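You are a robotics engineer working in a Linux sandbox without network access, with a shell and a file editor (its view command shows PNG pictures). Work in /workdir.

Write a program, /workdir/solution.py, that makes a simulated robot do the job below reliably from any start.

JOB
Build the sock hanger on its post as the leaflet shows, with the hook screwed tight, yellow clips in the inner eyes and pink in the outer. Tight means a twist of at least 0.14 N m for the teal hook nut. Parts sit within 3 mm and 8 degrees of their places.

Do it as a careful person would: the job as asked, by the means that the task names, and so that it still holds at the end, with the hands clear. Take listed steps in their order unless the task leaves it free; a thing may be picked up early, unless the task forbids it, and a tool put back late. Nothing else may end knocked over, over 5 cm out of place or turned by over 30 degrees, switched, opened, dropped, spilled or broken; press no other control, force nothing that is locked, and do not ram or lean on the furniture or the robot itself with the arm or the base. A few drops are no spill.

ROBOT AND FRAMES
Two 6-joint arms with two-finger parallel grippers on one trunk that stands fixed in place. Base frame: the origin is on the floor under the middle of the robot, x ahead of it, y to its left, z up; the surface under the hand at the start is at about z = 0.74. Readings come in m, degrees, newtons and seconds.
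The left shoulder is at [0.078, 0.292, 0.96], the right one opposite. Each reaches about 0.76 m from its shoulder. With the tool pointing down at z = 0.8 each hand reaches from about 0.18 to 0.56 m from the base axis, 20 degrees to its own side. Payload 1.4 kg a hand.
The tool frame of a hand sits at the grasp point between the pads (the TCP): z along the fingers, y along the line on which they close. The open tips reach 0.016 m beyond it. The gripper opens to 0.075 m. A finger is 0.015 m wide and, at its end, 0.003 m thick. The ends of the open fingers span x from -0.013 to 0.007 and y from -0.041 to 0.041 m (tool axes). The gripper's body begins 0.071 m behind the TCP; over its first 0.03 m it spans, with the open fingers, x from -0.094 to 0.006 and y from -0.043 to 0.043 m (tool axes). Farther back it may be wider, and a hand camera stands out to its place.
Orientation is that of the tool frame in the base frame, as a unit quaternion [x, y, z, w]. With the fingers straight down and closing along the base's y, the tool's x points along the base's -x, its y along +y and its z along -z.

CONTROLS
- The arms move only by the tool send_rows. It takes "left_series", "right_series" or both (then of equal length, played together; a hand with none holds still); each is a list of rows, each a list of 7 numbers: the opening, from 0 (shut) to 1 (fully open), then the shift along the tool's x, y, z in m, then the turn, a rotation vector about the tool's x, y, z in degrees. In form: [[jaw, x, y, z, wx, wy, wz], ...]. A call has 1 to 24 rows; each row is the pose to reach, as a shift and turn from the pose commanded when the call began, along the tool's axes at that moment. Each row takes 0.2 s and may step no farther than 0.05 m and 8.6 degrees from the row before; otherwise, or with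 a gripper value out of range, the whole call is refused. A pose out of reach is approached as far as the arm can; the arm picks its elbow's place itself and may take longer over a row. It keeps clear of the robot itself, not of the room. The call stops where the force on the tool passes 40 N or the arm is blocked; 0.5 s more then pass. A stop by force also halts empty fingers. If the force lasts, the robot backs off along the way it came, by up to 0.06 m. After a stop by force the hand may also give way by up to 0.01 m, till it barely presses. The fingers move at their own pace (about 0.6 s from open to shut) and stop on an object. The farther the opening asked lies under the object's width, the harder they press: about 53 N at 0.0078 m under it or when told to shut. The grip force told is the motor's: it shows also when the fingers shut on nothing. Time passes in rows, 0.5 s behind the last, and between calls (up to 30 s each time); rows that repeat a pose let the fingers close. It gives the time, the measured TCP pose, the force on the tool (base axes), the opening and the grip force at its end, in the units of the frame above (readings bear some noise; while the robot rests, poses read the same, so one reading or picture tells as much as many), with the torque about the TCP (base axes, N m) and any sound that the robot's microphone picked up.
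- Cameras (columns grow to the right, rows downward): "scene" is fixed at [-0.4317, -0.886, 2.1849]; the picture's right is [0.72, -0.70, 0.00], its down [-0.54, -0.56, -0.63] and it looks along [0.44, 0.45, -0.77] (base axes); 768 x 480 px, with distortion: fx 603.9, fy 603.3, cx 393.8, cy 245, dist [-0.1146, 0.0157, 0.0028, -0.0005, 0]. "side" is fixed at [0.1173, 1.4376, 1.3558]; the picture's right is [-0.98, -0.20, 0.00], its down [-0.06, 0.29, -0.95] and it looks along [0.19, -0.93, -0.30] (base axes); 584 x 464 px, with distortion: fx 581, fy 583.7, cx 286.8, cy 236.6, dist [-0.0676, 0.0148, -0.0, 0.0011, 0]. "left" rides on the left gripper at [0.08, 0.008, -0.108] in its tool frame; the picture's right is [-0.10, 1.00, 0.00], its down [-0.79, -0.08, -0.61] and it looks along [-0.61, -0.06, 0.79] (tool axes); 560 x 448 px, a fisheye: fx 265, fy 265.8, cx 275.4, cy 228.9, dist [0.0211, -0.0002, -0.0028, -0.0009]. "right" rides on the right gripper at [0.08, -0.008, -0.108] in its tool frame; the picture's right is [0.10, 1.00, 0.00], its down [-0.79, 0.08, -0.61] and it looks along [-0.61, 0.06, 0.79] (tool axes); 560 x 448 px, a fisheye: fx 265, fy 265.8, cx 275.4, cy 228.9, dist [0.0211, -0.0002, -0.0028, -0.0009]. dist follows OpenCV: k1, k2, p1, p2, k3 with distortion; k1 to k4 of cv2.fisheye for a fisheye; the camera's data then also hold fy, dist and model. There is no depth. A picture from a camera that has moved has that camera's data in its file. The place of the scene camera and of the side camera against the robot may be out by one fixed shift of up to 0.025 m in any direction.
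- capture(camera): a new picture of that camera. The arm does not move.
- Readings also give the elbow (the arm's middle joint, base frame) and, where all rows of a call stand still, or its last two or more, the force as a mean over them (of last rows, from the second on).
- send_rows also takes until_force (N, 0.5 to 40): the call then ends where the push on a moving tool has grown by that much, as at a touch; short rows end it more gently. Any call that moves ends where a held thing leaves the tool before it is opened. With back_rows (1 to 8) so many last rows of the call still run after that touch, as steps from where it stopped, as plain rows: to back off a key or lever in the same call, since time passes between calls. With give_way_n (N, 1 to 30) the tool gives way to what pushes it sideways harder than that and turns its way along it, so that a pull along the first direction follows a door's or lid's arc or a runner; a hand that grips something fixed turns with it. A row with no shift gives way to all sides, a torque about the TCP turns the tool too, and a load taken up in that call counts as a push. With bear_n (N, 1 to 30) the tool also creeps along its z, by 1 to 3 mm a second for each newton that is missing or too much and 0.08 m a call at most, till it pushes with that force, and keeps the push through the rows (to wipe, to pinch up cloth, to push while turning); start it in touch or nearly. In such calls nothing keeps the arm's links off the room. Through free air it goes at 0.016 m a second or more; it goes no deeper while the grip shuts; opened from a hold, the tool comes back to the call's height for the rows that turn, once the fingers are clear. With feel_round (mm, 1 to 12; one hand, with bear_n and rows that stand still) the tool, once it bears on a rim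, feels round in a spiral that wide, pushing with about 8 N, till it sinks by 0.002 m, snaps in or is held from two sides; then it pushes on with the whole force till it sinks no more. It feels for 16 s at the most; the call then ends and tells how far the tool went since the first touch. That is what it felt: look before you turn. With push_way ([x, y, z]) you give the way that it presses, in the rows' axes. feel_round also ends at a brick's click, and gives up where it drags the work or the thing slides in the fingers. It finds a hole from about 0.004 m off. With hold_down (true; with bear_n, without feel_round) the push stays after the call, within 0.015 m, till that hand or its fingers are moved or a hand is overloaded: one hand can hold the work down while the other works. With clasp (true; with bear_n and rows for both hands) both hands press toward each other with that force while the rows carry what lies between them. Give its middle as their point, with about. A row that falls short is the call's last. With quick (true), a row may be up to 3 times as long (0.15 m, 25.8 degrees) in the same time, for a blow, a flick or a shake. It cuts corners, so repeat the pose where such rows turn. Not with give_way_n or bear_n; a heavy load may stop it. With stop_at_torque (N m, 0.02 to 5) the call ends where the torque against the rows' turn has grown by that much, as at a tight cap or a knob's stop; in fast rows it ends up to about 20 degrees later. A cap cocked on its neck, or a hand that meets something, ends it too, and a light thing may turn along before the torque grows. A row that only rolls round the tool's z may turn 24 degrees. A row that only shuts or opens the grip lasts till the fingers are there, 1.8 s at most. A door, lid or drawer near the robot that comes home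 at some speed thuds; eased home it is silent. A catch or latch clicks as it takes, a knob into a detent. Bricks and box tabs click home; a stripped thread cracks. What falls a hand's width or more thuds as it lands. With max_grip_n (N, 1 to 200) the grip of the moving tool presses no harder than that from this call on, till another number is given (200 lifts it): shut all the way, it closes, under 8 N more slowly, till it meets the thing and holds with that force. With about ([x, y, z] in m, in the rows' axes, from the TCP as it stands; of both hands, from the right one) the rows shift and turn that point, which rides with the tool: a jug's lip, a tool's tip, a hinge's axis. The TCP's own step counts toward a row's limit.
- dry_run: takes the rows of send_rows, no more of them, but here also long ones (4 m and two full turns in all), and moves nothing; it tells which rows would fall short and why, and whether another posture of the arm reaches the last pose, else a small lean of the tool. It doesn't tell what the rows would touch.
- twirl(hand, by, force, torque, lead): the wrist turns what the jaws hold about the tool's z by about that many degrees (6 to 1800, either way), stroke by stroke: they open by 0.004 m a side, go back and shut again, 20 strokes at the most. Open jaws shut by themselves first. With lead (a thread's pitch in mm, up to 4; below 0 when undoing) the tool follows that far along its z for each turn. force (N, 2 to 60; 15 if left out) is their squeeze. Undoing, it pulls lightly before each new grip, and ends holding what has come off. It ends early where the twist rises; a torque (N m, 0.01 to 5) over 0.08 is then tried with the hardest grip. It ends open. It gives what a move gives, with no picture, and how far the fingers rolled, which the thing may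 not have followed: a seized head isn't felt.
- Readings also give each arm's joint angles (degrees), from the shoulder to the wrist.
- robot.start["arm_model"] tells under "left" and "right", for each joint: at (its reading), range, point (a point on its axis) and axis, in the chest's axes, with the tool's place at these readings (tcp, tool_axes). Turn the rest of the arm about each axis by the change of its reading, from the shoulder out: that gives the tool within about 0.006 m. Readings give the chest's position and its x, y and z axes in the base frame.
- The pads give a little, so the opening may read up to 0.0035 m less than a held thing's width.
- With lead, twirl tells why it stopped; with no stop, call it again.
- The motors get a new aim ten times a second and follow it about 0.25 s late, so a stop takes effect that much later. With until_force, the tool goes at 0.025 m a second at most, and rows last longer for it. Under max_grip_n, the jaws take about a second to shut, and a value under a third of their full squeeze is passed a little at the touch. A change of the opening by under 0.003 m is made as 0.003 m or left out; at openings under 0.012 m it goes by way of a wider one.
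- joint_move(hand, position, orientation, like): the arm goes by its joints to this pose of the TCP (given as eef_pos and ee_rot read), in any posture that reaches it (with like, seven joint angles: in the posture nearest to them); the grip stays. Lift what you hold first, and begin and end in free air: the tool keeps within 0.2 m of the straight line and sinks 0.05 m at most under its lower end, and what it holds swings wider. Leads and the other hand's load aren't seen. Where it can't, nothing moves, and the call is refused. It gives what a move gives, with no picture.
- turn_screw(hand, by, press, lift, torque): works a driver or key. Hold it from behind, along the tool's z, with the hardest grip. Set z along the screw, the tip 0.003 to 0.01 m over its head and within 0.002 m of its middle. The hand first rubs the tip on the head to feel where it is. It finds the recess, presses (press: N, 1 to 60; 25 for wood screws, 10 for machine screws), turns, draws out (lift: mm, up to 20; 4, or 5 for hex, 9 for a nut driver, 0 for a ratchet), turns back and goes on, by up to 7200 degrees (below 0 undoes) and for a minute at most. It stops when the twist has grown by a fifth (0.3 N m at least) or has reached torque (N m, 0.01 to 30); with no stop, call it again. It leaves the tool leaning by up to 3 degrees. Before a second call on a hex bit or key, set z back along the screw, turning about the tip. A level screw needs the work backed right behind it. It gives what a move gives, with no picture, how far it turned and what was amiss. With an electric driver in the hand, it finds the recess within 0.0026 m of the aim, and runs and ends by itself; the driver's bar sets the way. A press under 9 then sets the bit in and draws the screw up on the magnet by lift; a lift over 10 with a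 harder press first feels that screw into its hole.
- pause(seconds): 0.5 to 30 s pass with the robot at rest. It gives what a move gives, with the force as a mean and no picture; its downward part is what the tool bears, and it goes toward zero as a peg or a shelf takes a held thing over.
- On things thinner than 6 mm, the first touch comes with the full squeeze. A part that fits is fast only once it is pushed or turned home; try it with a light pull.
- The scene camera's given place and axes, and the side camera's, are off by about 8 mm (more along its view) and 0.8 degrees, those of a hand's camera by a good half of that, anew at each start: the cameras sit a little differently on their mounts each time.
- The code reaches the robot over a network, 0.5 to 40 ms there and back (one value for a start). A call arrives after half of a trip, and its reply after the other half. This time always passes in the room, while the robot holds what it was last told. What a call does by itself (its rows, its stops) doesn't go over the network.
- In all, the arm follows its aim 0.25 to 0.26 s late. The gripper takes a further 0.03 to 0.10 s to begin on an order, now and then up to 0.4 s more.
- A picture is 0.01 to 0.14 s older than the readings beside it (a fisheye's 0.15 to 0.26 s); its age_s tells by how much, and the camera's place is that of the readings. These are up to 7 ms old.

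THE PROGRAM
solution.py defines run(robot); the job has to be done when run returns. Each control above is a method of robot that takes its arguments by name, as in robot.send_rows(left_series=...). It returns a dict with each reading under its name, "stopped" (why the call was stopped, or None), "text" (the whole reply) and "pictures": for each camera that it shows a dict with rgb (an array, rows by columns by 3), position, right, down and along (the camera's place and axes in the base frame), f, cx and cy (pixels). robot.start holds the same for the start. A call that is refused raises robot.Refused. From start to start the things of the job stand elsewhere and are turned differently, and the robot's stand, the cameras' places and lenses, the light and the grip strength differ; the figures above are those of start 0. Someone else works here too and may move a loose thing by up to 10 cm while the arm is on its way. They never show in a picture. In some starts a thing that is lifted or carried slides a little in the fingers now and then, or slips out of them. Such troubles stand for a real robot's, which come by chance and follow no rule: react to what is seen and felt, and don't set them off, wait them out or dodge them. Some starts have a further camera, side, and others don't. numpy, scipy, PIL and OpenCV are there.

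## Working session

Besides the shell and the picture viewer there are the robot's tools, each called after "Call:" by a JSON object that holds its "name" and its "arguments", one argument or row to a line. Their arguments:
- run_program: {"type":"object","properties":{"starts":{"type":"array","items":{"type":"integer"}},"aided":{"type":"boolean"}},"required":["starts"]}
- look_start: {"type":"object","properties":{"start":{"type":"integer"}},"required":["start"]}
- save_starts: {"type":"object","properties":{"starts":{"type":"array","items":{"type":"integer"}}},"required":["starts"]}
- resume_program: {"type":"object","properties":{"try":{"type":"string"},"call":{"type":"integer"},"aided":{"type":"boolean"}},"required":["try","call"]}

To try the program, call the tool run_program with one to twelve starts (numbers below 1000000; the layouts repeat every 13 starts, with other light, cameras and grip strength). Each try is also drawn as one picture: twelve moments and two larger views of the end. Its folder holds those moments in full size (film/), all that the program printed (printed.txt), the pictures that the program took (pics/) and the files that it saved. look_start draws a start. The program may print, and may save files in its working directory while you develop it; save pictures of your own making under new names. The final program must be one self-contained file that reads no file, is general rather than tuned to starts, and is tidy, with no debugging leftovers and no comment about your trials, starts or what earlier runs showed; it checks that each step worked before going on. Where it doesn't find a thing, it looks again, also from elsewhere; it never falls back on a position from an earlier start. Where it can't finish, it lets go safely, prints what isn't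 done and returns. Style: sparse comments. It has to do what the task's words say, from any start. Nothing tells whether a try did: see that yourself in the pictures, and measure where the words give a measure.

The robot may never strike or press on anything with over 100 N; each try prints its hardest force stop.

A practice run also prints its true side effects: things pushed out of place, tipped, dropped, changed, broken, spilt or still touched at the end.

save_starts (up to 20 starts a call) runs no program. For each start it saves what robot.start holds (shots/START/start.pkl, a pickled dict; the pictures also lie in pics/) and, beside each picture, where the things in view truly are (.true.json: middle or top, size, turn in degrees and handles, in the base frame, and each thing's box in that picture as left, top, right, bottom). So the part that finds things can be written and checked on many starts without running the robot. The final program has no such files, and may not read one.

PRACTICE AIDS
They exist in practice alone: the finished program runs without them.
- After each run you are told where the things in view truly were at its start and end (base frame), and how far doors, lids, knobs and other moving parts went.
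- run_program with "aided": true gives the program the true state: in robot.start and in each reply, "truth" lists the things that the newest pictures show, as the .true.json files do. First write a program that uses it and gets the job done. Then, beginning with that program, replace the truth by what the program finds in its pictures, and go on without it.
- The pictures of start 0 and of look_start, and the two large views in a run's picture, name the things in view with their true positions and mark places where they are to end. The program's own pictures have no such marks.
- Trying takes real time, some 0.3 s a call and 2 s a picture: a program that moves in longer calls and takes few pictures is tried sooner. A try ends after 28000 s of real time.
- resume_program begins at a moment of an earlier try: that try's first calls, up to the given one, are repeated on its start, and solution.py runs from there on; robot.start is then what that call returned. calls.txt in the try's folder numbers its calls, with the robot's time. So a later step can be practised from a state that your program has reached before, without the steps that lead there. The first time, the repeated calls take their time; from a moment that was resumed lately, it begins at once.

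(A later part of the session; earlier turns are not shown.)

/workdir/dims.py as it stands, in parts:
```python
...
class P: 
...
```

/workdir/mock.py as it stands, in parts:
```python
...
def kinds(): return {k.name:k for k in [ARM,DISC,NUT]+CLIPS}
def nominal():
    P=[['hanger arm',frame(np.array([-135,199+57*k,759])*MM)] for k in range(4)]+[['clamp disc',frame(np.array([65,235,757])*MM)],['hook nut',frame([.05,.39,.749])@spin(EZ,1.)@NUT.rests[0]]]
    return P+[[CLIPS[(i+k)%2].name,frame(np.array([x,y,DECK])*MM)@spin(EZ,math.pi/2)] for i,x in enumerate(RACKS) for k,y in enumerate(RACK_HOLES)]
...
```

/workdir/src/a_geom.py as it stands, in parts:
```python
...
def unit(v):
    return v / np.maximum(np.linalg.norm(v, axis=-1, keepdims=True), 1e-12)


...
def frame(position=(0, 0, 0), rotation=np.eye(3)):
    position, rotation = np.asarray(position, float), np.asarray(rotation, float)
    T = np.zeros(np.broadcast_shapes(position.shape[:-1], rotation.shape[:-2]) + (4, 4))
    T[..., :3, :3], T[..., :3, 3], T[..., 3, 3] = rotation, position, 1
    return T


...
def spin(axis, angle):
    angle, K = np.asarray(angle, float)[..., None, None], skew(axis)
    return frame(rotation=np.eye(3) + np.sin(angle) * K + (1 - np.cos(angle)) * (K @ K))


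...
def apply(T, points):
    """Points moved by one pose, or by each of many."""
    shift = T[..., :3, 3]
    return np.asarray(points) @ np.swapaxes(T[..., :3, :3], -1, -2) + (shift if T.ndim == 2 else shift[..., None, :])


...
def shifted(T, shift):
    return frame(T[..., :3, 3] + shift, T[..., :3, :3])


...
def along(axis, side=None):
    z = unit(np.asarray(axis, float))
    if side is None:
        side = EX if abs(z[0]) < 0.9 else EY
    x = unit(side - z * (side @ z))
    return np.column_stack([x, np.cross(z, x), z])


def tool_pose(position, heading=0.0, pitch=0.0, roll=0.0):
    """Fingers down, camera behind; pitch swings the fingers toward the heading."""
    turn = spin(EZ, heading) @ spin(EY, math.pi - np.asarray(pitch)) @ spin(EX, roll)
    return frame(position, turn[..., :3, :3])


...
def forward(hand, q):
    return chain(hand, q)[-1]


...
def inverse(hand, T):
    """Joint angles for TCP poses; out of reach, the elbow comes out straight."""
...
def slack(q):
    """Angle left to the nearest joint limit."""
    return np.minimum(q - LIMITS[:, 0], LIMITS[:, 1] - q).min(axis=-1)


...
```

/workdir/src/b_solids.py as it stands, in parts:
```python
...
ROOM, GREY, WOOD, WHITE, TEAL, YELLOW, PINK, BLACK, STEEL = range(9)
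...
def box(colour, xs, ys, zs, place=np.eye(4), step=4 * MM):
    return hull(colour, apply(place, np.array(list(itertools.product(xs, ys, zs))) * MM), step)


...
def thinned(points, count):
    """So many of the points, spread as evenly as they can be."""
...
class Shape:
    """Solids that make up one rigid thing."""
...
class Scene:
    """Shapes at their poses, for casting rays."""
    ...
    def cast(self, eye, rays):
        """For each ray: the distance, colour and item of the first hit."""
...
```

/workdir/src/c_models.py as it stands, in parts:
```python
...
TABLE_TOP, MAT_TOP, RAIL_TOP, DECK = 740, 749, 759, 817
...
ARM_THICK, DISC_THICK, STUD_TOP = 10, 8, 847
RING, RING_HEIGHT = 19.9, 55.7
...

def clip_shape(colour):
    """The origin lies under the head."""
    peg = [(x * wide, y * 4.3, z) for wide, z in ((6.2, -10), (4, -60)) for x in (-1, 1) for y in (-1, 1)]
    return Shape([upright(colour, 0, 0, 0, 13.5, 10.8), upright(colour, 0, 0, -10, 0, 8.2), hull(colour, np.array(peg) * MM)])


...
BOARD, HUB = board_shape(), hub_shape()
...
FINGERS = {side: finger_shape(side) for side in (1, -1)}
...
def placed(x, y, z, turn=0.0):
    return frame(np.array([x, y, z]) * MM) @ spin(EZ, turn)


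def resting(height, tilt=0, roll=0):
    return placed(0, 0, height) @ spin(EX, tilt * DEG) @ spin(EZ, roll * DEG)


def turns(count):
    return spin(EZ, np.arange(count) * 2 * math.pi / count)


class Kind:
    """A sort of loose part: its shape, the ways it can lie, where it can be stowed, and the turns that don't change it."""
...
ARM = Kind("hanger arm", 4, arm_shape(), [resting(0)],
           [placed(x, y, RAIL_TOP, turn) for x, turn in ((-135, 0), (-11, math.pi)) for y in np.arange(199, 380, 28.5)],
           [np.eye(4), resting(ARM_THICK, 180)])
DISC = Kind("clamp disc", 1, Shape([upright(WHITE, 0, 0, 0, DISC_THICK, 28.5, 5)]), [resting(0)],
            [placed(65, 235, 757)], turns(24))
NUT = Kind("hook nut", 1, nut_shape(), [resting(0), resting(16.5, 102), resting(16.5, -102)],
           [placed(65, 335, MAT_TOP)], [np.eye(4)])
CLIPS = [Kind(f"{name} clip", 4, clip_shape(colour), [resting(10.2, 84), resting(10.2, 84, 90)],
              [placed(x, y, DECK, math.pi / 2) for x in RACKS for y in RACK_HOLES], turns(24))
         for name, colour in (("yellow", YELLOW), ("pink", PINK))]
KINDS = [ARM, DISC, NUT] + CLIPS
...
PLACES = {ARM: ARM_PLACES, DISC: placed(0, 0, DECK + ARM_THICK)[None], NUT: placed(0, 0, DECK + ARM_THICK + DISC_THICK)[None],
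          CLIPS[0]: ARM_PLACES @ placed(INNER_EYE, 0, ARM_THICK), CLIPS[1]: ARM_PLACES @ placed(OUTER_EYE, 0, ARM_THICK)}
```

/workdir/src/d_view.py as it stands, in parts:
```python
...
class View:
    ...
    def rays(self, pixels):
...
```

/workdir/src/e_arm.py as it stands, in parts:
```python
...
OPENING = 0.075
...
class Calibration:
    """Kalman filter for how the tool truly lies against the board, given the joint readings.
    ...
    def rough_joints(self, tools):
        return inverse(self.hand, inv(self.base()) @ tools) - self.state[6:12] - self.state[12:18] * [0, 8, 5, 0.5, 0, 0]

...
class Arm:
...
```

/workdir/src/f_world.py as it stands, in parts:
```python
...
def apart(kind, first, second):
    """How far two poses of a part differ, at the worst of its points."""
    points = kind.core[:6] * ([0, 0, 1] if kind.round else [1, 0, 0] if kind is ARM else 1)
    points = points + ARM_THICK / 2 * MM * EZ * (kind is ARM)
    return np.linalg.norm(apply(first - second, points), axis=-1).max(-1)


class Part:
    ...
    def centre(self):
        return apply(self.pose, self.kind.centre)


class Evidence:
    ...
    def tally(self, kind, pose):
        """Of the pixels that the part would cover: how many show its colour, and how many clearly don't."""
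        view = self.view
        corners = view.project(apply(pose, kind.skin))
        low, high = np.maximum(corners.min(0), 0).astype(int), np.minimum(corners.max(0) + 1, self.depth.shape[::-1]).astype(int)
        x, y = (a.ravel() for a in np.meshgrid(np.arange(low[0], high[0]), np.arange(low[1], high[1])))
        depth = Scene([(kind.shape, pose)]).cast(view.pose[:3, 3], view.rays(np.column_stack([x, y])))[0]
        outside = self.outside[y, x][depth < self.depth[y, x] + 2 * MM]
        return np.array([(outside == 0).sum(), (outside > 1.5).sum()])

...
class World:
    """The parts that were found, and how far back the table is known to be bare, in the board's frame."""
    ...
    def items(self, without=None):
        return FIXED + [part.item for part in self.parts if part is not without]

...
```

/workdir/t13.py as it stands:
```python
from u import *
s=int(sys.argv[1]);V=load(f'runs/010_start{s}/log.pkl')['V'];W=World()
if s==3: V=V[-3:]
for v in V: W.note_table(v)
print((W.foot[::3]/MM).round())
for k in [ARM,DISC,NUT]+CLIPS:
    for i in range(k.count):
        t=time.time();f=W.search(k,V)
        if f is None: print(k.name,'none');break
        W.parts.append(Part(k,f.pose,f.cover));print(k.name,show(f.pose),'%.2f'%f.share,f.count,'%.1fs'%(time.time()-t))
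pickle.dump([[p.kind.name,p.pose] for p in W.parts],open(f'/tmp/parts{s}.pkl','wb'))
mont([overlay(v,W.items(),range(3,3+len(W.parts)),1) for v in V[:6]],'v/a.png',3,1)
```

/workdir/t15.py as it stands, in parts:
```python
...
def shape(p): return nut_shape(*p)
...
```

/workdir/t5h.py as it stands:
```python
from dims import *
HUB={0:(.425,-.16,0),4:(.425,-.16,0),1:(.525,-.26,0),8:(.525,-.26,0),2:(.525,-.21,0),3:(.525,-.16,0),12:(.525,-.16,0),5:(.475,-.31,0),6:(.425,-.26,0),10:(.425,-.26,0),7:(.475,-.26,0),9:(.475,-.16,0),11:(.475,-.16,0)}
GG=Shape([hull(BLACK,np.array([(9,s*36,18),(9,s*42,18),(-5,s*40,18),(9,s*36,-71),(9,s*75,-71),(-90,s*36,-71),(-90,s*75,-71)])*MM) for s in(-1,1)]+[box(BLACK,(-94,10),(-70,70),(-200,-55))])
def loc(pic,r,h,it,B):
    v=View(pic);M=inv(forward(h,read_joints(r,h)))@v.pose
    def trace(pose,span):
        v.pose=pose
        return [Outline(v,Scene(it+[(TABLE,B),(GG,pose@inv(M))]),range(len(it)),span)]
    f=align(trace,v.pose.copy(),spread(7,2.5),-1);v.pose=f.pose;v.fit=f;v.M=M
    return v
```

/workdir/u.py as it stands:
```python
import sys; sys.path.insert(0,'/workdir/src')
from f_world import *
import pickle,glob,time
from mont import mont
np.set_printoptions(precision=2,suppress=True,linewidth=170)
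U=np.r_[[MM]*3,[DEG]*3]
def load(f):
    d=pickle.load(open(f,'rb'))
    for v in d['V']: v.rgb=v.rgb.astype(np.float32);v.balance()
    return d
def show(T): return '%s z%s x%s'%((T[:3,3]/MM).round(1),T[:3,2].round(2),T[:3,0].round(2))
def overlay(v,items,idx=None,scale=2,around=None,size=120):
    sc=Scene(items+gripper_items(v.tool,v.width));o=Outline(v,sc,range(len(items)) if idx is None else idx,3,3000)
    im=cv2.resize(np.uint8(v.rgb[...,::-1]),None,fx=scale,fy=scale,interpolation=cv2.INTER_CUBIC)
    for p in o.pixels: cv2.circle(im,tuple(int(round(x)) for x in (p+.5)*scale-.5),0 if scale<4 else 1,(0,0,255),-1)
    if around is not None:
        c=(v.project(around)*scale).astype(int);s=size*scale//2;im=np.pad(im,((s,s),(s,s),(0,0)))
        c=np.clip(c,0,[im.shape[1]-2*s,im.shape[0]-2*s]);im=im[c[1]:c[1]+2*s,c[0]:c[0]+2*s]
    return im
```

```bash
cd /workdir; python3 - <<'E'
s=open('src/c_models.py').read()
s=s.replace('''DISC = Kind("clamp disc", 1, Shape([upright(WHITE, 0, 0, 0, DISC_THICK, 28.5, 5)]), [resting(0)],
            [placed(65, 235, 757)], turns(24))''','''DISC = Kind("clamp disc", 1, disc_shape(), [resting(0)], [placed(65, 235, 757)], turns(24))''')
s=s.replace('''def clip_shape''','''def disc_shape():
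    """Its rim lies in shade and looks grey."""
    return Shape([upright(WHITE, 0, 0, DISC_THICK - 0.4, DISC_THICK, 28.5, 5), upright(GREY, 0, 0, 0, DISC_THICK - 0.4, 28.5, 5)])


def clip_shape''')
open('src/c_models.py','w').write(s)
s=open('src/f_world.py').read()
s=s.replace('''        depth = Scene([(kind.shape, pose)]).cast(view.pose[:3, 3], view.rays(np.column_stack([x, y])))[0]
        outside = self.outside[y, x][depth < self.depth[y, x] + 2 * MM]''','''        depth, colour, _ = Scene([(kind.shape, pose)]).cast(view.pose[:3, 3], view.rays(np.column_stack([x, y])))
        outside = self.outside[y, x][(depth < self.depth[y, x] + 2 * MM) & (colour == kind.colour)]''')
open('src/f_world.py','w').write(s)
E
cat > src/g_plan.py <<'E'
from f_world import *


# ---------------------------------------------------------------- planning

BACK_OFF, JAW_ROOM = 30 * MM, 14 * MM


def surface(shape, count, keep=lambda points: points[:, 0] < 9):
    cloud = np.random.default_rng(0).uniform(shape.low, shape.high, (150000, 3))
    cloud = np.concatenate([shape.edges[:, 0], cloud[abs(shape.distance(cloud) + 0.4 * MM) < 0.4 * MM][:4000]])
    return thinned(cloud[keep(cloud)], count)


def hand_points():
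    """Rows of a point on the hand, the side of the finger that it rides on, and the room that it needs."""
    camera = Shape([box(BLACK, (-20, 20), (-28, 28), (-36, 4), placed(80, 0, -108) @ spin(EY, -37 * DEG)),
                    box(BLACK, (10, 80), (-25, 25), (-150, -112))])
    body = Shape([box(BLACK, (-94, 9), (-62, 62), (-110, -55)), box(BLACK, (-84, 0), (-42, 42), (-270, -110))])
    groups = [(surface(camera, 70), 0, 4), (surface(body, 170, lambda p: p[:, 2] > -0.112), 0, 4),
              (surface(body, 50, lambda p: p[:, 2] < -0.112), 0, 10)]
    for side, finger in FINGERS.items():
        groups += [(surface(finger, 60, lambda p: p[:, 2] > -0.01), side, 0),
                   (surface(finger, 70, lambda p: p[:, 2] < -0.01), side, 1.5)]
    return np.array([[*point, side, room * MM] for points, side, room in groups for point in points])


HAND = hand_points()
HAND_CORNERS = HAND[np.unique((HAND[:, :3] @ Rotation.random(300, 0).as_matrix()[:, 0].T).argmax(0))]


def hand_cloud(width, points=HAND):
    return points[:, :3] + np.asarray(width)[..., None, None] / 2 * points[:, 3:4] * EY


class Grasps:
    """Ways to hold a kind of part: the tool's pose in the part's frame, the width there, and a cost."""

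    DEPTHS = [(0, 2, 0.0), (1, 7, 0.2), (2, 10, 0.7), (3, 12.5, 1.5)]

    def __init__(self, kind, pinches):
        rows = []
        for point, axis, width, cost, swings in pinches:
            pinch = frame(np.array(point) * MM) @ spin(EZ, axis * DEG) @ spin(EY, math.pi - np.radians(swings))
            for x, z, shallow in self.DEPTHS[:4 if kind in (ARM, DISC) else 3]:
                rows += [(pose, width * MM, cost + shallow) for pose in pinch @ placed(-x, 0, -z)]
        poses, widths, costs = map(np.array, zip(*rows))
        fits = np.ones(len(poses), bool)
        for back, room, least in ((0, 0, -1.6), (0, JAW_ROOM, 1.5), (15, JAW_ROOM, 1.5), (30, JAW_ROOM, 1.5)):
            points = apply(poses @ placed(0, 0, -back), hand_cloud(widths + room))
            fits &= kind.shape.distance(points.reshape(-1, 3)).reshape(len(poses), -1).min(1) > least * MM
        self.poses, self.widths, self.costs = poses[fits], widths[fits], costs[fits]


ABOVE, AROUND = np.arange(-60, 61, 10), np.arange(-180, 180, 10)
GRASPS = {
    ARM: Grasps(ARM, [((x, 0, 5), axis, 14, cost, ABOVE) for axis in (0, 180)
                      for x, cost in ((22, 0.2), (28, 0), (80, 1), (86, 1))]),
    DISC: Grasps(DISC, [((0, 0, 4), 0, 57, 0, ABOVE)]),
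    NUT: Grasps(NUT, [((0, 0, 9), axis, 27.6, 0.5, AROUND) for axis in range(0, 360, 15)]
                + [((0, 0, RING_HEIGHT), axis, 46.8, 2, AROUND) for axis in (90, 270)]
                + [((0, 0, RING_HEIGHT + RING - 4), axis, 7, 0, ABOVE) for axis in (0, 180)])}
for clip in CLIPS:
    GRASPS[clip] = Grasps(clip, [((0, 0, z), 90, width, cost, AROUND)
                                 for z, width, cost in ((8, 21.6, 0), (-27, 12, 2), (-47, 11, 3))])


class Station:
    """A place for a part: its poses that come to the same, and the way out of there."""

    def __init__(self, kind, pose, slide=np.zeros(3), cost=0.0, any_turn=False):
        self.pose, self.cost = pose, cost
        upright = abs(pose[2, 2]) > 0.6
        if kind.round and not upright:
            level = frame(pose[:3, 3], along(pose[:3, 2], np.cross(EZ, pose[:3, 2])))
            self.poses = level @ kind.symmetries[[0, 1, 11, 12, 13, 23]]
        else:
            self.poses = pose @ (turns(24) if any_turn else kind.symmetries)
        self.slide = slide
        self.rise = slide + (72 if kind in CLIPS and upright else 28) * MM * EZ


def stance_cost(arm, tools):
    """Low for a hand that points down with its joints well inside their limits."""
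    room = slack(arm.calibration.rough_joints(tools)) / DEG
    return np.where(room > 2, (np.maximum(14 - room, 0) / 10) ** 2 + 2 * (1 + tools[..., 2, 2]), np.inf)


def room_cost(room):
    return np.where(room > 0.6 * MM, 1.5 * (np.maximum(6 - room / MM, 0) / 5) ** 2, np.inf)


class Step:
    def __init__(self, arm, tool, width, source, target, cost):
        self.arm, self.tool, self.width, self.source, self.target, self.cost = arm, tool, width, source, target, cost


class Planner:
    STEP_COST = 5

    def __init__(self, world, arms):
        self.world, self.arms = world, arms

    def room(self, tools, width, without=None, far=8 * MM):
        points = apply(tools, hand_cloud(width))
        return np.minimum((self.world.distance(points, without, far + 6 * MM) - HAND[:, 4]).min(-1), far)

    def part_room(self, part, poses, far=15 * MM):
        return self.world.distance(apply(poses, part.kind.skin), part, far).min(-1)

    def exits(self, part):
        """Straight up if that is free; otherwise slides out from under what covers the part."""
        kind = part.kind
        straight = Station(kind, part.pose)
        least = min(self.part_room(part, part.pose), 0) - 0.7 * MM

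        def free(station):
            way = np.concatenate([np.linspace(0 * EZ, station.slide, 8), np.linspace(station.slide, station.rise, 6)])
            room = self.part_room(part, shifted(part.pose, way))
            return room.min() > least and room[-3:].min() > 3 * MM

        if apart(kind, np.concatenate([kind.stows, PLACES[kind]]), part.pose).min() < 8 * MM or free(straight):
            return [straight]
        found = []
        for way in turns(16)[:, :3, 0]:
            slides = (Station(kind, part.pose, (length * way + 2 * EZ) * MM, length / 40) for length in range(15, 110, 15))
            found += itertools.islice(filter(free, slides), 1)
        return found or [straight]

    def vacant(self, part, poses):
        others = np.array([p.centre for p in self.world.parts if p is not part] + [np.zeros(3)])
        return [pose for pose in poses if np.linalg.norm(others - apply(pose, part.kind.centre), axis=1).min() > 22 * MM]

    def stows(self, part):
        poses = self.vacant(part, part.kind.stows)
        return [Station(part.kind, pose, any_turn=part.kind is NUT) for pose in poses
                if part.kind is not ARM or self.part_room(part, shifted(pose, 4 * MM * EZ)) > 3 * MM]

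    def rests(self, part):
        """Free spots on the mat."""
        kind = part.kind
        lying = kind.rests[:1] if kind.round else kind.rests
        lying = (turns(1 if kind is DISC else 12)[:, None] @ lying).reshape(-1, 4, 4)
        lying = shifted(lying, -apply(lying, kind.centre[None])[:, 0] * [1, 1, 0])
        poses = np.concatenate([placed(x, y, MAT_TOP) @ lying for x in range(-125, 90, 50) for y in range(-140, 380, 65)])
        skin = apply(poses, kind.skin[:70])
        on_mat = (skin[..., 0].min(1) > -0.165) & (skin[..., 0].max(1) < 0.125) & (skin[..., 1].max(1) < 0.405)
        poses, skin = poses[on_mat], skin[on_mat]
        skin[..., 2] = np.maximum(skin[..., 2], (MAT_TOP + 9) * MM)
        free = np.ones(len(poses), bool)
        for lift in (0, 15 * MM, 30 * MM):
            free &= self.world.distance(skin + lift * EZ, part, 10 * MM).min(1) > 8 * MM
        return [Station(kind, pose, cost=0.5) for pose in poses[free]]

    def visit_room(self, part, tools, widths, slides, rises):
        """Room round the open hand as it comes in, and on the part's way out."""
        poses = [tools @ placed(0, 0, -back * BACK_OFF / MM) for back in (0, 0.5, 1)]
        poses += [shifted(tools, shift) for shift in (slides, (slides + rises) / 2, rises)]
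        return np.min([self.room(pose, widths + JAW_ROOM, part) for pose in poses], axis=0)

    def visit_cost(self, arm, tools, rises):
        return (stance_cost(arm, tools) + stance_cost(arm, shifted(tools, rises))
                + stance_cost(arm, tools @ frame(-BACK_OFF * EZ))) / 3

    def first_step(self, part, goals, spurned=()):
        """The first move of the cheapest chain of grasps that brings a part to one of the goals, or None."""
        exits = self.exits(part)
        step = self.cheapest(part, exits, goals, [], spurned)
        if step is None or step.cost > 2.4 * self.STEP_COST:
            step = self.cheapest(part, exits, goals, self.stows(part) + self.rests(part), spurned) or step
        return step

    def cheapest(self, part, exits, goals, stops, spurned):
        """Shortest path over visits (a station, a hand and a grasp); only promising ones are checked for room."""
        grasps, stations = GRASPS[part.kind], exits + goals + stops
        count = len(grasps.poses)
        visits = []
        for s, station in enumerate(stations):
            rows = (station.poses[:, None, 2:3] @ grasps.poses)[:, :, 0]
            heights = np.einsum("vgi,gpi->vgp", rows[..., :3], hand_cloud(grasps.widths + JAW_ROOM, HAND_CORNERS))
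            floor = (MAT_TOP if station.pose[2, 3] > 0.757 or s >= len(exits) else TABLE_TOP) * MM
            room = (heights - HAND_CORNERS[:, 4]).min(-1) + rows[..., 3] - floor
            v, g = np.nonzero((room > 0.6 * MM) & (rows[..., 2] < 0.1))
            visits.append((np.full(len(g), s), g, station.poses[v] @ grasps.poses[g], room[v, g]))
        place, grasp, tools, room = map(np.concatenate, zip(*visits))
        slides, rises, extra = (np.array([getattr(s, name) for s in stations])[place] for name in ("slide", "rise", "cost"))
        base = np.array([self.visit_cost(arm, tools, rises) + extra for arm in self.arms])
        for arm, tool in spurned:
            near = (place < len(exits)) & (abs(tools - tool)[:, :3, :3].max((1, 2)) < 0.3)
            base[self.arms.index(arm), near & (np.linalg.norm((tools - tool)[:, :3, 3], axis=1) < 15 * MM)] += 3
        hand, visit = np.nonzero(np.isfinite(base))
        base, grip, at = base[hand, visit], hand * count + grasp[visit], place[visit]
        grip_cost = np.tile(grasps.costs, 2) + self.STEP_COST
        checked = np.zeros(len(room), bool)

        def least(index, values, size):
            result = np.full(size, np.inf)
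            np.minimum.at(result, index, values)
            return result

        def spread_from(first, last, cost):
            resting_cost = np.full(len(stations), np.inf)
            for _ in range(3):
                resting_cost[first:last] = 0
                holding_cost = least(grip, resting_cost[at] + cost, 2 * count)
                resting_cost = least(at, (holding_cost + grip_cost)[grip] + cost, len(stations))
            resting_cost[first:last] = 0
            return resting_cost, holding_cost

        def through(cost):
            come, come_held = spread_from(0, len(exits), cost)
            go, go_held = spread_from(len(exits), len(exits) + len(goals), cost)
            cost = cost + grip_cost[grip]
            return cost + come[at] + go_held[grip], cost + come_held[grip] + go[at], go

        for _ in range(60):
            cost = base + room_cost(room[visit])
            total = np.minimum(*through(cost)[:2])
            known = np.where(checked[visit], cost, np.inf)
            picks, _, go = through(known)
            picks = np.where(at < len(exits), picks, np.inf)
            if picks.min(initial=np.inf) <= total.min(initial=np.inf) + 0.3:
                break
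            total[checked[visit]] = np.inf
            batch = np.argsort(total)[:120]
            batch = np.unique(visit[batch[np.isfinite(total[batch])]])
            room[batch] = self.visit_room(part, tools[batch], grasps.widths[grasp[batch]], slides[batch], rises[batch])
            checked[batch] = True
        if not np.isfinite(picks).any():
            return None
        pick = picks.argmin()
        put = np.where((grip == grip[pick]) & (at >= len(exits)), known + go[at], np.inf).argmin()
        return Step(self.arms[hand[pick]], tools[visit[pick]], grasps.widths[grasp[visit[pick]]],
                    stations[at[pick]], stations[at[put]], picks[pick])

    def best_pose(self, arm, station):
        """Of a station's poses, the one that suits the way the part is held; None if none does."""
        part = arm.held
        poses = station.pose @ turns(72) if part.kind.round else station.poses
        tools = poses @ inv(arm.hold)
        cost = self.visit_cost(arm, tools, station.rise)
        best = np.argsort(cost)[:min(40, np.isfinite(cost).sum())]
        if not len(best):
            return None
        cost = cost[best] + room_cost(self.visit_room(part, tools[best], arm.width, station.slide, station.rise) + 1.2 * MM)
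        return poses[best[cost.argmin()]] if np.isfinite(cost.min()) else None

    def path_room(self, arm, joints):
        tools = arm.calibration.tool(arm.q, arm.way) @ inv(forward(arm.hand, arm.q + arm.calibration.state[6:12]))
        tools = tools @ forward(arm.hand, joints + arm.calibration.state[6:12])
        room = self.room(tools, arm.width, arm.held, 14 * MM)
        return np.minimum(room, self.part_room(arm.held, tools @ arm.hold)) if arm.held else room

    def route(self, arm, goal):
        """Corners of a path among the joints that keeps the hand and its load clear, or None."""
        def raised(q, shift):
            return np.clip(inverse(arm.hand, shifted(forward(arm.hand, q), shift)), *(LIMITS + [DEG, -DEG]).T)

        def clear(corners):
            joints = [np.linspace(a, b, 2 + int(np.linalg.norm((b - a) * [0.5, 0.5, 0.4, 0.25, 0.2, 0.1]) / (8 * MM)))
                      for a, b in zip([arm.q] + corners, corners)]
            joints = np.concatenate(joints)
            way = forward(arm.hand, joints)[:, :3, 3]
            need = np.min([end - 1.5 * MM + 0.2 * np.linalg.norm(way - way[i], axis=1) for i, end in zip((0, -1), ends)], axis=0)
            return (self.path_room(arm, joints) > np.minimum(need, 12 * MM)).all()

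        ends = self.path_room(arm, np.array([arm.q, goal]))
        rng = self.world.rng
        paths = [[goal]]
        for height in (25, 50, 80, 120):
            first, last = raised(arm.q, height * MM * EZ), raised(goal, height * MM * EZ)
            paths += [[first, goal], [last, goal], [first, last, goal]]
        for _ in range(40):
            shifts = rng.normal([-10, 0, 70], [30, 30, 30], (3, 3)) * MM
            paths.append([raised(arm.q, shifts[0] / 2), raised((arm.q + goal) / 2, shifts[1] + 40 * MM * EZ), raised(goal, shifts[2] / 2), goal])
        return next(filter(clear, paths), None)

    def viewpoint(self, arms, points, before=(), without=None, reach=0.22):
        """An arm and its joints for a clear view of the points, from another side than the views before."""
        rng, middle, count = self.world.rng, points.mean(0), 1500
        options = []
        for arm in arms:
            tools = tool_pose(np.zeros(3), rng.uniform(-2, 2, count), rng.uniform(-0.4, 0.9, count), rng.normal(0, 0.3, count))
            cameras = tools @ arm.mount
            sight = cameras[:, :3, :3] @ unit(np.array([0, -0.3, 1]))
            distance = reach * rng.uniform(0.85, 1.7, count)
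            eyes = middle - sight * distance[:, None]
            tools[:, :3, 3] = eyes - cameras[:, :3, 3]
            cost = stance_cost(arm, tools) + 3 * distance / reach + 8 * np.maximum(sight[:, 2] + 0.7, 0)
            for view in before:
                cost += 6 * np.exp((sight @ unit(middle - view.pose[:3, 3]) - 1) / 0.08)
            best = np.argsort(cost)[:min(50, np.isfinite(cost).sum())]
            scene = Scene(self.world.items(without))
            for i in best[self.room(tools[best], OPENING, far=25 * MM) > 20 * MM] if len(best) else ():
                seen = scene.cast(eyes[i], unit(points - eyes[i]))[0] > np.linalg.norm(points - eyes[i], axis=1) - 3 * MM
                options.append((cost[i] - 5 * seen.mean(), arm, tools[i]))
        _, arm, tool = min(options, key=lambda option: option[0], default=(0, None, None))
        return arm, arm and arm.calibration.joints(tool, arm.way)
E
(python3 t13.py 2;python3 t13.py 1) | grep  "^clamp"
cat > t17.py <<'E'
import time;t=time.time()
from u import *
from g_plan import *
from t5h import HUB as HUBS
import mock
print(time.time()-t,{k.name:len(g.poses) for k,g in GRASPS.items()},len(HAND),len(HAND_CORNERS))
def desc(T):
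    z=T[:3,2];return 'at %s tilt %.0f head %.0f'%((T[:3,3]/MM).round(),math.acos(min(1,-z[2]))/DEG,math.atan2(-T[0,1],T[1,1])/DEG)
def setup(n,parts):
    class R: start=pickle.load(open(f'shots/{n}/start.pkl','rb'))
    A=[Arm(R,h) for h in HANDS]
    for a in A: a.calibration=Calibration(a.hand,frame(HUBS[n]))
    W=World();W.foot=W.foot+.02;K=mock.kinds();W.parts=[Part(K[k],T,None) for k,T in parts]
    return W,Planner(W,A)
def solve(W,P,part,goals):
    for i in range(4):
        t=time.time();s=P.first_step(part,goals)
        if s is None: print('  ',part.kind.name,'NONE',show(part.pose));return False
        G=inv(part.pose)@s.tool;s.arm.held,s.arm.hold,s.arm.width=part,inv(G),s.width;T=P.best_pose(s.arm,s.target);s.arm.held=None
        if T is None: print('no best pose');return False
        print('  ',part.kind.name[:6],s.arm.hand[0],'c%.1f'%s.cost,'w%.0f'%(s.width/MM),desc(s.tool),'slide' if s.source.slide.any() else '','->',desc(T@G),'GOAL' if s.target in goals else 'up%.1f'%T[2,2],'%.1fs'%(time.time()-t))
        part.pose=T
        if s.target in goals: return True
if __name__=='__main__':
  for n in map(int,sys.argv[1:]):
    f=f'/tmp/parts{n}.pkl';W,P=setup(n,pickle.load(open(f,'rb')) if n in(1,2,4) else mock.nominal());print('layout',n)
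    for p in W.parts:
        if p.kind in CLIPS and apart(p.kind,p.kind.stows,p.pose).min()>.008: solve(W,P,p,P.stows(p))
    for k in KINDS:
        for p in sorted([p for p in W.parts if p.kind is k],key=lambda p:p.pose[1,3])[:4 if k is ARM else 1]:
            solve(W,P,p,[Station(k,T if k is not NUT else shifted(T,.009*EZ),any_turn=k is NUT) for T in P.vacant(p,PLACES[k])])
E
python3 t17.py 2 1
```

```text
clamp disc [ 65.3 235.3 756.6] z[-0.  0.  1.] x[1.   0.02 0.  ] 0.99 347 2.0s
clamp disc [ 65.  234.8 756.6] z[-0.01 -0.    1.  ] x[1.   0.03 0.01] 1.00 311 1.6s
2.0628929138183594 {'hanger arm': 306, 'clamp disc': 52, 'hook nut': 2486, 'yellow clip': 271, 'pink clip': 271} 550 37
layout 2
   yellow clip NONE [-66.3 -87.6 758.9] z[0.89 0.44 0.1 ] x[-0.45  0.86  0.23]
   yellow clip NONE [   5.8 -351.2  758.9] z[0.72 0.68 0.1 ] x[-0.69  0.7   0.18]
   yellow clip NONE [-107.4 -320.6  759.1] z[ 0.47 -0.88  0.09] x[0.88 0.48 0.04]
   pink clip NONE [  40.9 -219.8  759.9] z[-0.82 -0.54  0.16] x[ 0.55 -0.84 -0.03]
   hanger r c6.3 w14 at [-108.  199.  771.] tilt 20 head -0  -> at [ 33.  33. 829.] tilt 20 head 45 GOAL 0.1s
   hanger r c6.3 w14 at [-108.  256.  771.] tilt 20 head -0  -> at [ 33. -33. 829.] tilt 20 head -45 GOAL 0.1s
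   hanger l c14.3 w14 at [-108.  313.  771.] tilt 20 head 0  -> at [-108.  199.  771.] tilt 20 head 0 up1.0 0.2s
   hanger r c7.5 w14 at [-49. 199. 771.] tilt 10 head -0  -> at [-75.  75. 829.] tilt 10 head 135 GOAL 0.1s
   hanger l c17.5 w14 at [-104.  370.  777.] tilt 1 head 0  -> at [-75. 214. 766.] tilt 0 head -90 up1.0 0.2s
   hanger r c8.3 w14 at [-75. 218. 767.] tilt 10 head 90  -> at [-34. -34. 835.] tilt 10 head 45 GOAL 0.1s
   clamp  r c7.1 w57 at [ 63. 231. 770.] tilt 40 head 61  -> at [ -1.  -5. 840.] tilt 40 head 75 GOAL 0.1s
   hook nut NONE [138.2 366.9 762.5] z[-0.87 -0.49 -0.01] x[-0.44  0.78  0.44]
   yellow clip NONE [   5.8 -351.2  758.9] z[0.72 0.68 0.1 ] x[-0.69  0.7   0.18]
   pink c r c5.7 w22 at [ -96. -366.  826.] tilt 11 head -88  -> at [-96.  96. 837.] tilt 10 head -45 GOAL 0.2s
layout 1
   yellow r c5.9 w22 at [-111. -167.  826.] tilt 4 head -63 slide -> at [ -95. -205.  827.] tilt 0 head -90 GOAL 0.4s
   yellow clip NONE [  21.4 -360.4  760. ] z[-0.89  0.44  0.12] x[0.14 0.02 0.99]
   hanger r c6.3 w14 at [-108.  199.  771.] tilt 20 head -0  -> at [ 33.  33. 829.] tilt 20 head 45 GOAL 0.1s
   hanger r c6.3 w14 at [-108.  256.  771.] tilt 20 head -0  -> at [ 33. -33. 829.] tilt 20 head -45 GOAL 0.1s
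   hanger l c14.8 w14 at [-108.  313.  771.] tilt 20 head -0  -> at [-108.  199.  771.] tilt 20 head -0 up1.0 0.2s
   hanger r c8.1 w14 at [-54. 199. 771.] tilt 0 head -0  -> at [-72.  72. 829.] tilt 0 head 135 GOAL 0.1s
   hanger l c17.2 w14 at [-104.  370.  776.] tilt 1 head -0  -> at [-75. 279. 766.] tilt 0 head -90 up1.0 0.2s
   hanger r c8.3 w14 at [-75. 283. 767.] tilt 10 head 90  -> at [-34. -34. 835.] tilt 10 head 45 GOAL 0.1s
   clamp  r c6.7 w57 at [ 62. 234. 770.] tilt 30 head 17  -> at [ -3.  -1. 841.] tilt 30 head 15 GOAL 0.1s
   hook n l c16.3 w28 at [-123.  419.  768.] tilt 5 head -62  -> at [-74. 302. 771.] tilt 2 head -90 up-0.2 2.0s
   hook n l c9.0 w28 at [-74. 306. 770.] tilt 22 head 90  -> at [ -2.   6. 855.] tilt 80 head -75 GOAL 0.2s
   yellow clip NONE [  21.4 -360.4  760. ] z[-0.89  0.44  0.12] x[0.14 0.02 0.99]
   pink c r c6.0 w22 at [ -96. -366.  826.] tilt 11 head -93  -> at [-96.  96. 837.] tilt 10 head -45 GOAL 0.3s
```

```bash
cd /workdir; cat > t18.py <<'E'
from t17 import *
n=int(sys.argv[1]);W,P=setup(n,pickle.load(open(f'/tmp/parts2.pkl','rb')))
def table(part,stations,sel):
    g=GRASPS[part.kind];out={}
    for s in stations:
        for gi in np.nonzero(sel)[0]:
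            T=s.poses@g.poses[gi];T=T[T[:,2,2]<.1]
            if not len(T): continue
            c=np.min([P.visit_cost(a,T,s.rise) for a in P.arms],0);ok=np.isfinite(c)
            sw=round(math.atan2(g.poses[gi][:3,0][2],-g.poses[gi][2,2])/DEG)
            e=out.setdefault(sw,[0,0,-99])
            if ok.any():
                r=P.visit_room(part,T[ok],g.widths[gi],s.slide,s.rise)/MM;e[0]+=ok.sum();e[1]+=(r>.6).sum();e[2]=max(e[2],round(r.max(),1))
    print({k:tuple(map(float,v)) for k,v in sorted(out.items()) if v[0]})
p=[p for p in W.parts if p.kind is CLIPS[0]][0];g=GRASPS[p.kind]
sel=g.widths>.02
table(p,P.rests(p)[::9],sel);table(p,P.stows(p),sel);table(p,[Station(p.kind,T) for T in PLACES[p.kind]],sel)
E
python3 t18.py 2
```

```text
2.0353951454162598 {'hanger arm': 306, 'clamp disc': 52, 'hook nut': 2486, 'yellow clip': 271, 'pink clip': 271} 550 37
{-170: (24.0, 0.0, -23.5), -160: (88.0, 0.0, -23.4), -150: (106.0, 0.0, -23.5), -140: (117.0, 0.0, -7.0), -130: (123.0, 10.0, 4.0), -120: (117.0, 10.0, 3.9), -110: (116.0, 10.0, 3.9), -100: (113.0, 11.0, 4.0), -90: (97.0, 11.0, 4.0), -80: (73.0, 6.0, 4.0), -70: (68.0, 6.0, 3.8), -60: (55.0, 5.0, 3.2), -50: (42.0, 2.0, 2.8), -40: (31.0, 0.0, -6.5), -30: (20.0, 0.0, -21.6), -20: (9.0, 0.0, -23.7), -10: (17.0, 0.0, -23.4), 0: (54.0, 3.0, 4.0), 10: (87.0, 3.0, 4.0), 20: (87.0, 2.0, 4.0), 30: (87.0, 4.0, 4.0), 40: (87.0, 7.0, 4.0), 50: (87.0, 12.0, 3.9), 60: (87.0, 11.0, 4.0), 70: (91.0, 10.0, 4.0), 80: (76.0, 7.0, 4.0), 90: (79.0, 2.0, 3.0), 100: (73.0, 2.0, 3.4), 110: (68.0, 4.0, 3.1), 120: (57.0, 0.0, -0.9), 130: (57.0, 0.0, -10.1), 140: (55.0, 0.0, -21.4), 150: (28.0, 0.0, -23.9)}
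{-90: (6.0, 0.0, -23.5), -80: (67.0, 0.0, 0.5), -70: (118.0, 19.0, 3.2), -60: (126.0, 26.0, 3.4), -50: (129.0, 33.0, 3.2), -40: (138.0, 76.0, 4.0), -30: (132.0, 64.0, 4.0), -20: (123.0, 63.0, 4.0), -10: (93.0, 49.0, 4.0), 0: (105.0, 57.0, 4.0), 10: (77.0, 47.0, 4.0), 20: (66.0, 36.0, 4.0), 30: (59.0, 25.0, 4.0), 40: (54.0, 6.0, 2.5), 50: (50.0, 0.0, -0.2), 60: (43.0, 0.0, -3.7), 70: (31.0, 0.0, -3.5), 80: (3.0, 0.0, -8.2)}
{-90: (71.0, 0.0, -22.6), -80: (119.0, 0.0, 0.5), -70: (141.0, 67.0, 4.0), -60: (132.0, 89.0, 4.0), -50: (135.0, 135.0, 4.0), -40: (130.0, 130.0, 4.0), -30: (129.0, 129.0, 4.0), -20: (103.0, 103.0, 4.0), -10: (91.0, 91.0, 4.0), 0: (91.0, 91.0, 4.0), 10: (48.0, 48.0, 4.0), 20: (52.0, 50.0, 4.0), 30: (51.0, 48.0, 4.0), 40: (45.0, 38.0, 4.0), 50: (42.0, 9.0, 4.0), 60: (38.0, 9.0, 4.0), 70: (20.0, 4.0, 4.0)}
```

```bash
cd /workdir; sed -i 's/without, far + 6 \* MM) - HAND/without, far + 10 * MM) - HAND/' src/g_plan.py; cat > t18.py <<'E'
from t17 import *
import g_plan
n=2;W,P=setup(n,pickle.load(open(f'/tmp/parts2.pkl','rb')))
p=[p for p in W.parts if p.kind is CLIPS[0]][0]
print(len(P.rests(p)),len(P.stows(p)),len(P.exits(p)))
vr=P.visit_room;c=[0]
def f(*a):
    r=vr(*a);c[0]+=1;print(len(r),(r>.0006).sum(),end=' | ');return r
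P.visit_room=f
t=time.time();print(P.first_step(p,P.stows(p)),c,time.time()-t)
r=P.rests(p)
for s in r[::12]:
    p.pose=s.pose;c[0]=0;P.visit_room=vr;st=P.cheapest(p,[s],P.stows(p),[],());print(show(s.pose),st and desc(st.tool))
E
python3 t18.py 2
```

```text
2.0755722522735596 {'hanger arm': 306, 'clamp disc': 52, 'hook nut': 2486, 'yellow clip': 271, 'pink clip': 271} 550 37
189 4 8
120 27 | 120 32 | 120 33 | 120 52 | 120 47 | 120 24 | 120 26 | 120 35 | 120 22 | 120 31 | 120 38 | None [11] 1.436311960220337
[-125.  -151.   759.2] z[ 0.   -0.99  0.1 ] x[1. 0. 0.] None
[-134.6  -69.5  759.2] z[-0.86  0.5   0.1 ] x[-0.5  -0.87  0.  ] at [-146.  -63.  769.] tilt 44 head -30
[-125.    44.   759.2] z[ 0.   -0.99  0.1 ] x[1. 0. 0.] at [-125.   30.  769.] tilt 44 head 90
[-136.   120.   759.2] z[-0.99  0.    0.1 ] x[-0. -1.  0.] at [-150.  120.  769.] tilt 44 head -0
[-69.5 -19.5 759.2] z[ 0.5  -0.86  0.1 ] x[0.87 0.5  0.  ] None
[-64.  120.  759.2] z[ 0.99 -0.    0.1 ] x[0. 1. 0.] None
[ -15.5 -134.5  759.2] z[0.86 0.5  0.1 ] x[-0.5   0.87  0.  ] None
[-34.6 -69.5 759.2] z[-0.86  0.5   0.1 ] x[-0.5  -0.87  0.  ] None
[-15.4 114.5 759.2] z[ 0.86 -0.5   0.1 ] x[0.5  0.87 0.  ] None
[  34.6 -145.5  759.2] z[ 0.86 -0.5   0.1 ] x[0.5  0.87 0.  ] None
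[ 25.  -64.  759.2] z[0.   0.99 0.1 ] x[-1.  0.  0.] None
[ 25.  109.  759.2] z[ 0.   -0.99  0.1 ] x[1. 0. 0.] None
[ 30.5 175.5 759.2] z[ 0.5  -0.86  0.1 ] x[0.87 0.5  0.  ] None
[  80.5 -149.5  759.2] z[ 0.5  -0.86  0.1 ] x[0.87 0.5  0.  ] None
[ 80.5  -0.4 759.2] z[0.5  0.86 0.1 ] x[-0.87  0.5   0.  ] None
[ 69.5 129.5 759.2] z[-0.5   0.86  0.1 ] x[-0.87 -0.5   0.  ] None
```

```bash
cd /workdir; python3 - <<'E'
s=open('src/g_plan.py').read()
s=s.replace("self.DEPTHS[:4 if kind in (ARM, DISC) else 3]","self.DEPTHS[:3 if width > 20 and kind is not DISC else 4]")
open('src/g_plan.py','w').write(s)
E
python3 t17.py 2 4 1 | grep -v "hanger\|clamp"
```

```text
layout 2
   yellow clip NONE [-66.3 -87.6 758.9] z[0.89 0.44 0.1 ] x[-0.45  0.86  0.23]
   yellow clip NONE [   5.8 -351.2  758.9] z[0.72 0.68 0.1 ] x[-0.69  0.7   0.18]
   yellow clip NONE [-107.4 -320.6  759.1] z[ 0.47 -0.88  0.09] x[0.88 0.48 0.04]
   pink clip NONE [  40.9 -219.8  759.9] z[-0.82 -0.54  0.16] x[ 0.55 -0.84 -0.03]
   hook nut NONE [138.2 366.9 762.5] z[-0.87 -0.49 -0.01] x[-0.44  0.78  0.44]
   yellow clip NONE [   5.8 -351.2  758.9] z[0.72 0.68 0.1 ] x[-0.69  0.7   0.18]
   pink c r c5.6 w22 at [ -96. -366.  826.] tilt 11 head -88  -> at [-96.  96. 837.] tilt 10 head -45 GOAL 0.2s
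layout 4
   yellow r c18.7 w12 at [  23. -251.  857.] tilt 36 head 34  -> at [-125.   32.  767.] tilt 46 head 90 up0.1 1.1s
   yellow r c7.6 w22 at [-125.   80.  768.] tilt 24 head 90  -> at [  15. -251.  832.] tilt 60 head -90 GOAL 0.1s
   pink c r c16.1 w22 at [ -38. -258.  770.] tilt 25 head -2  -> at [-133.    4.  770.] tilt 26 head 120 up0.1 0.9s
   pink c r c7.8 w22 at [-137.   12.  768.] tilt 24 head 120  -> at [ -96. -251.  832.] tilt 60 head -80 GOAL 0.1s
   pink c r c18.3 w12 at [  53. -193.  768.] tilt 8 head 30  -> at [-115.  138.  768.] tilt 6 head 60 up0.1 1.5s
   pink c r c7.7 w22 at [-137.   99.  769.] tilt 44 head 60  -> at [  16. -197.  831.] tilt 40 head 85 GOAL 0.1s
   pink clip NONE [  58.6 -291.4  758.7] z[0.31 0.94 0.1 ] x[-0.9   0.26  0.34]
   hook n l c14.9 w28 at [112. 274. 774.] tilt 15 head 10  -> at [ 19. 238. 774.] tilt 18 head 60 up-0.2 2.1s
   hook n l c7.5 w28 at [ 22. 243. 769.] tilt 32 head 60  -> at [  0.   6. 856.] tilt 70 head -90 GOAL 0.2s
   yellow clip NONE [  15.1 -367.2  817.1] z[0. 0. 1.] x[ 0.17  0.99 -0.01]
   pink c r c5.7 w22 at [ -95. -368.  830.] tilt 1 head -84  -> at [-95.  95. 842.] tilt 0 head -45 GOAL 0.3s
layout 1
   yellow r c5.7 w22 at [-111. -167.  826.] tilt 4 head -48 slide -> at [ -95. -205.  827.] tilt 0 head -90 GOAL 0.3s
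   yellow clip NONE [  21.4 -360.4  760. ] z[-0.89  0.44  0.12] x[0.14 0.02 0.99]
   hook n l c15.9 w28 at [-123.  419.  768.] tilt 5 head -62  -> at [-74. 302. 771.] tilt 2 head -90 up-0.2 2.0s
   hook n l c8.9 w28 at [-74. 306. 770.] tilt 22 head 90  -> at [ -2.   6. 855.] tilt 80 head -75 GOAL 0.2s
   yellow clip NONE [  21.4 -360.4  760. ] z[-0.89  0.44  0.12] x[0.14 0.02 0.99]
   pink c r c5.8 w22 at [ -96. -366.  826.] tilt 11 head -93  -> at [-96.  96. 837.] tilt 10 head -45 GOAL 0.3s
```

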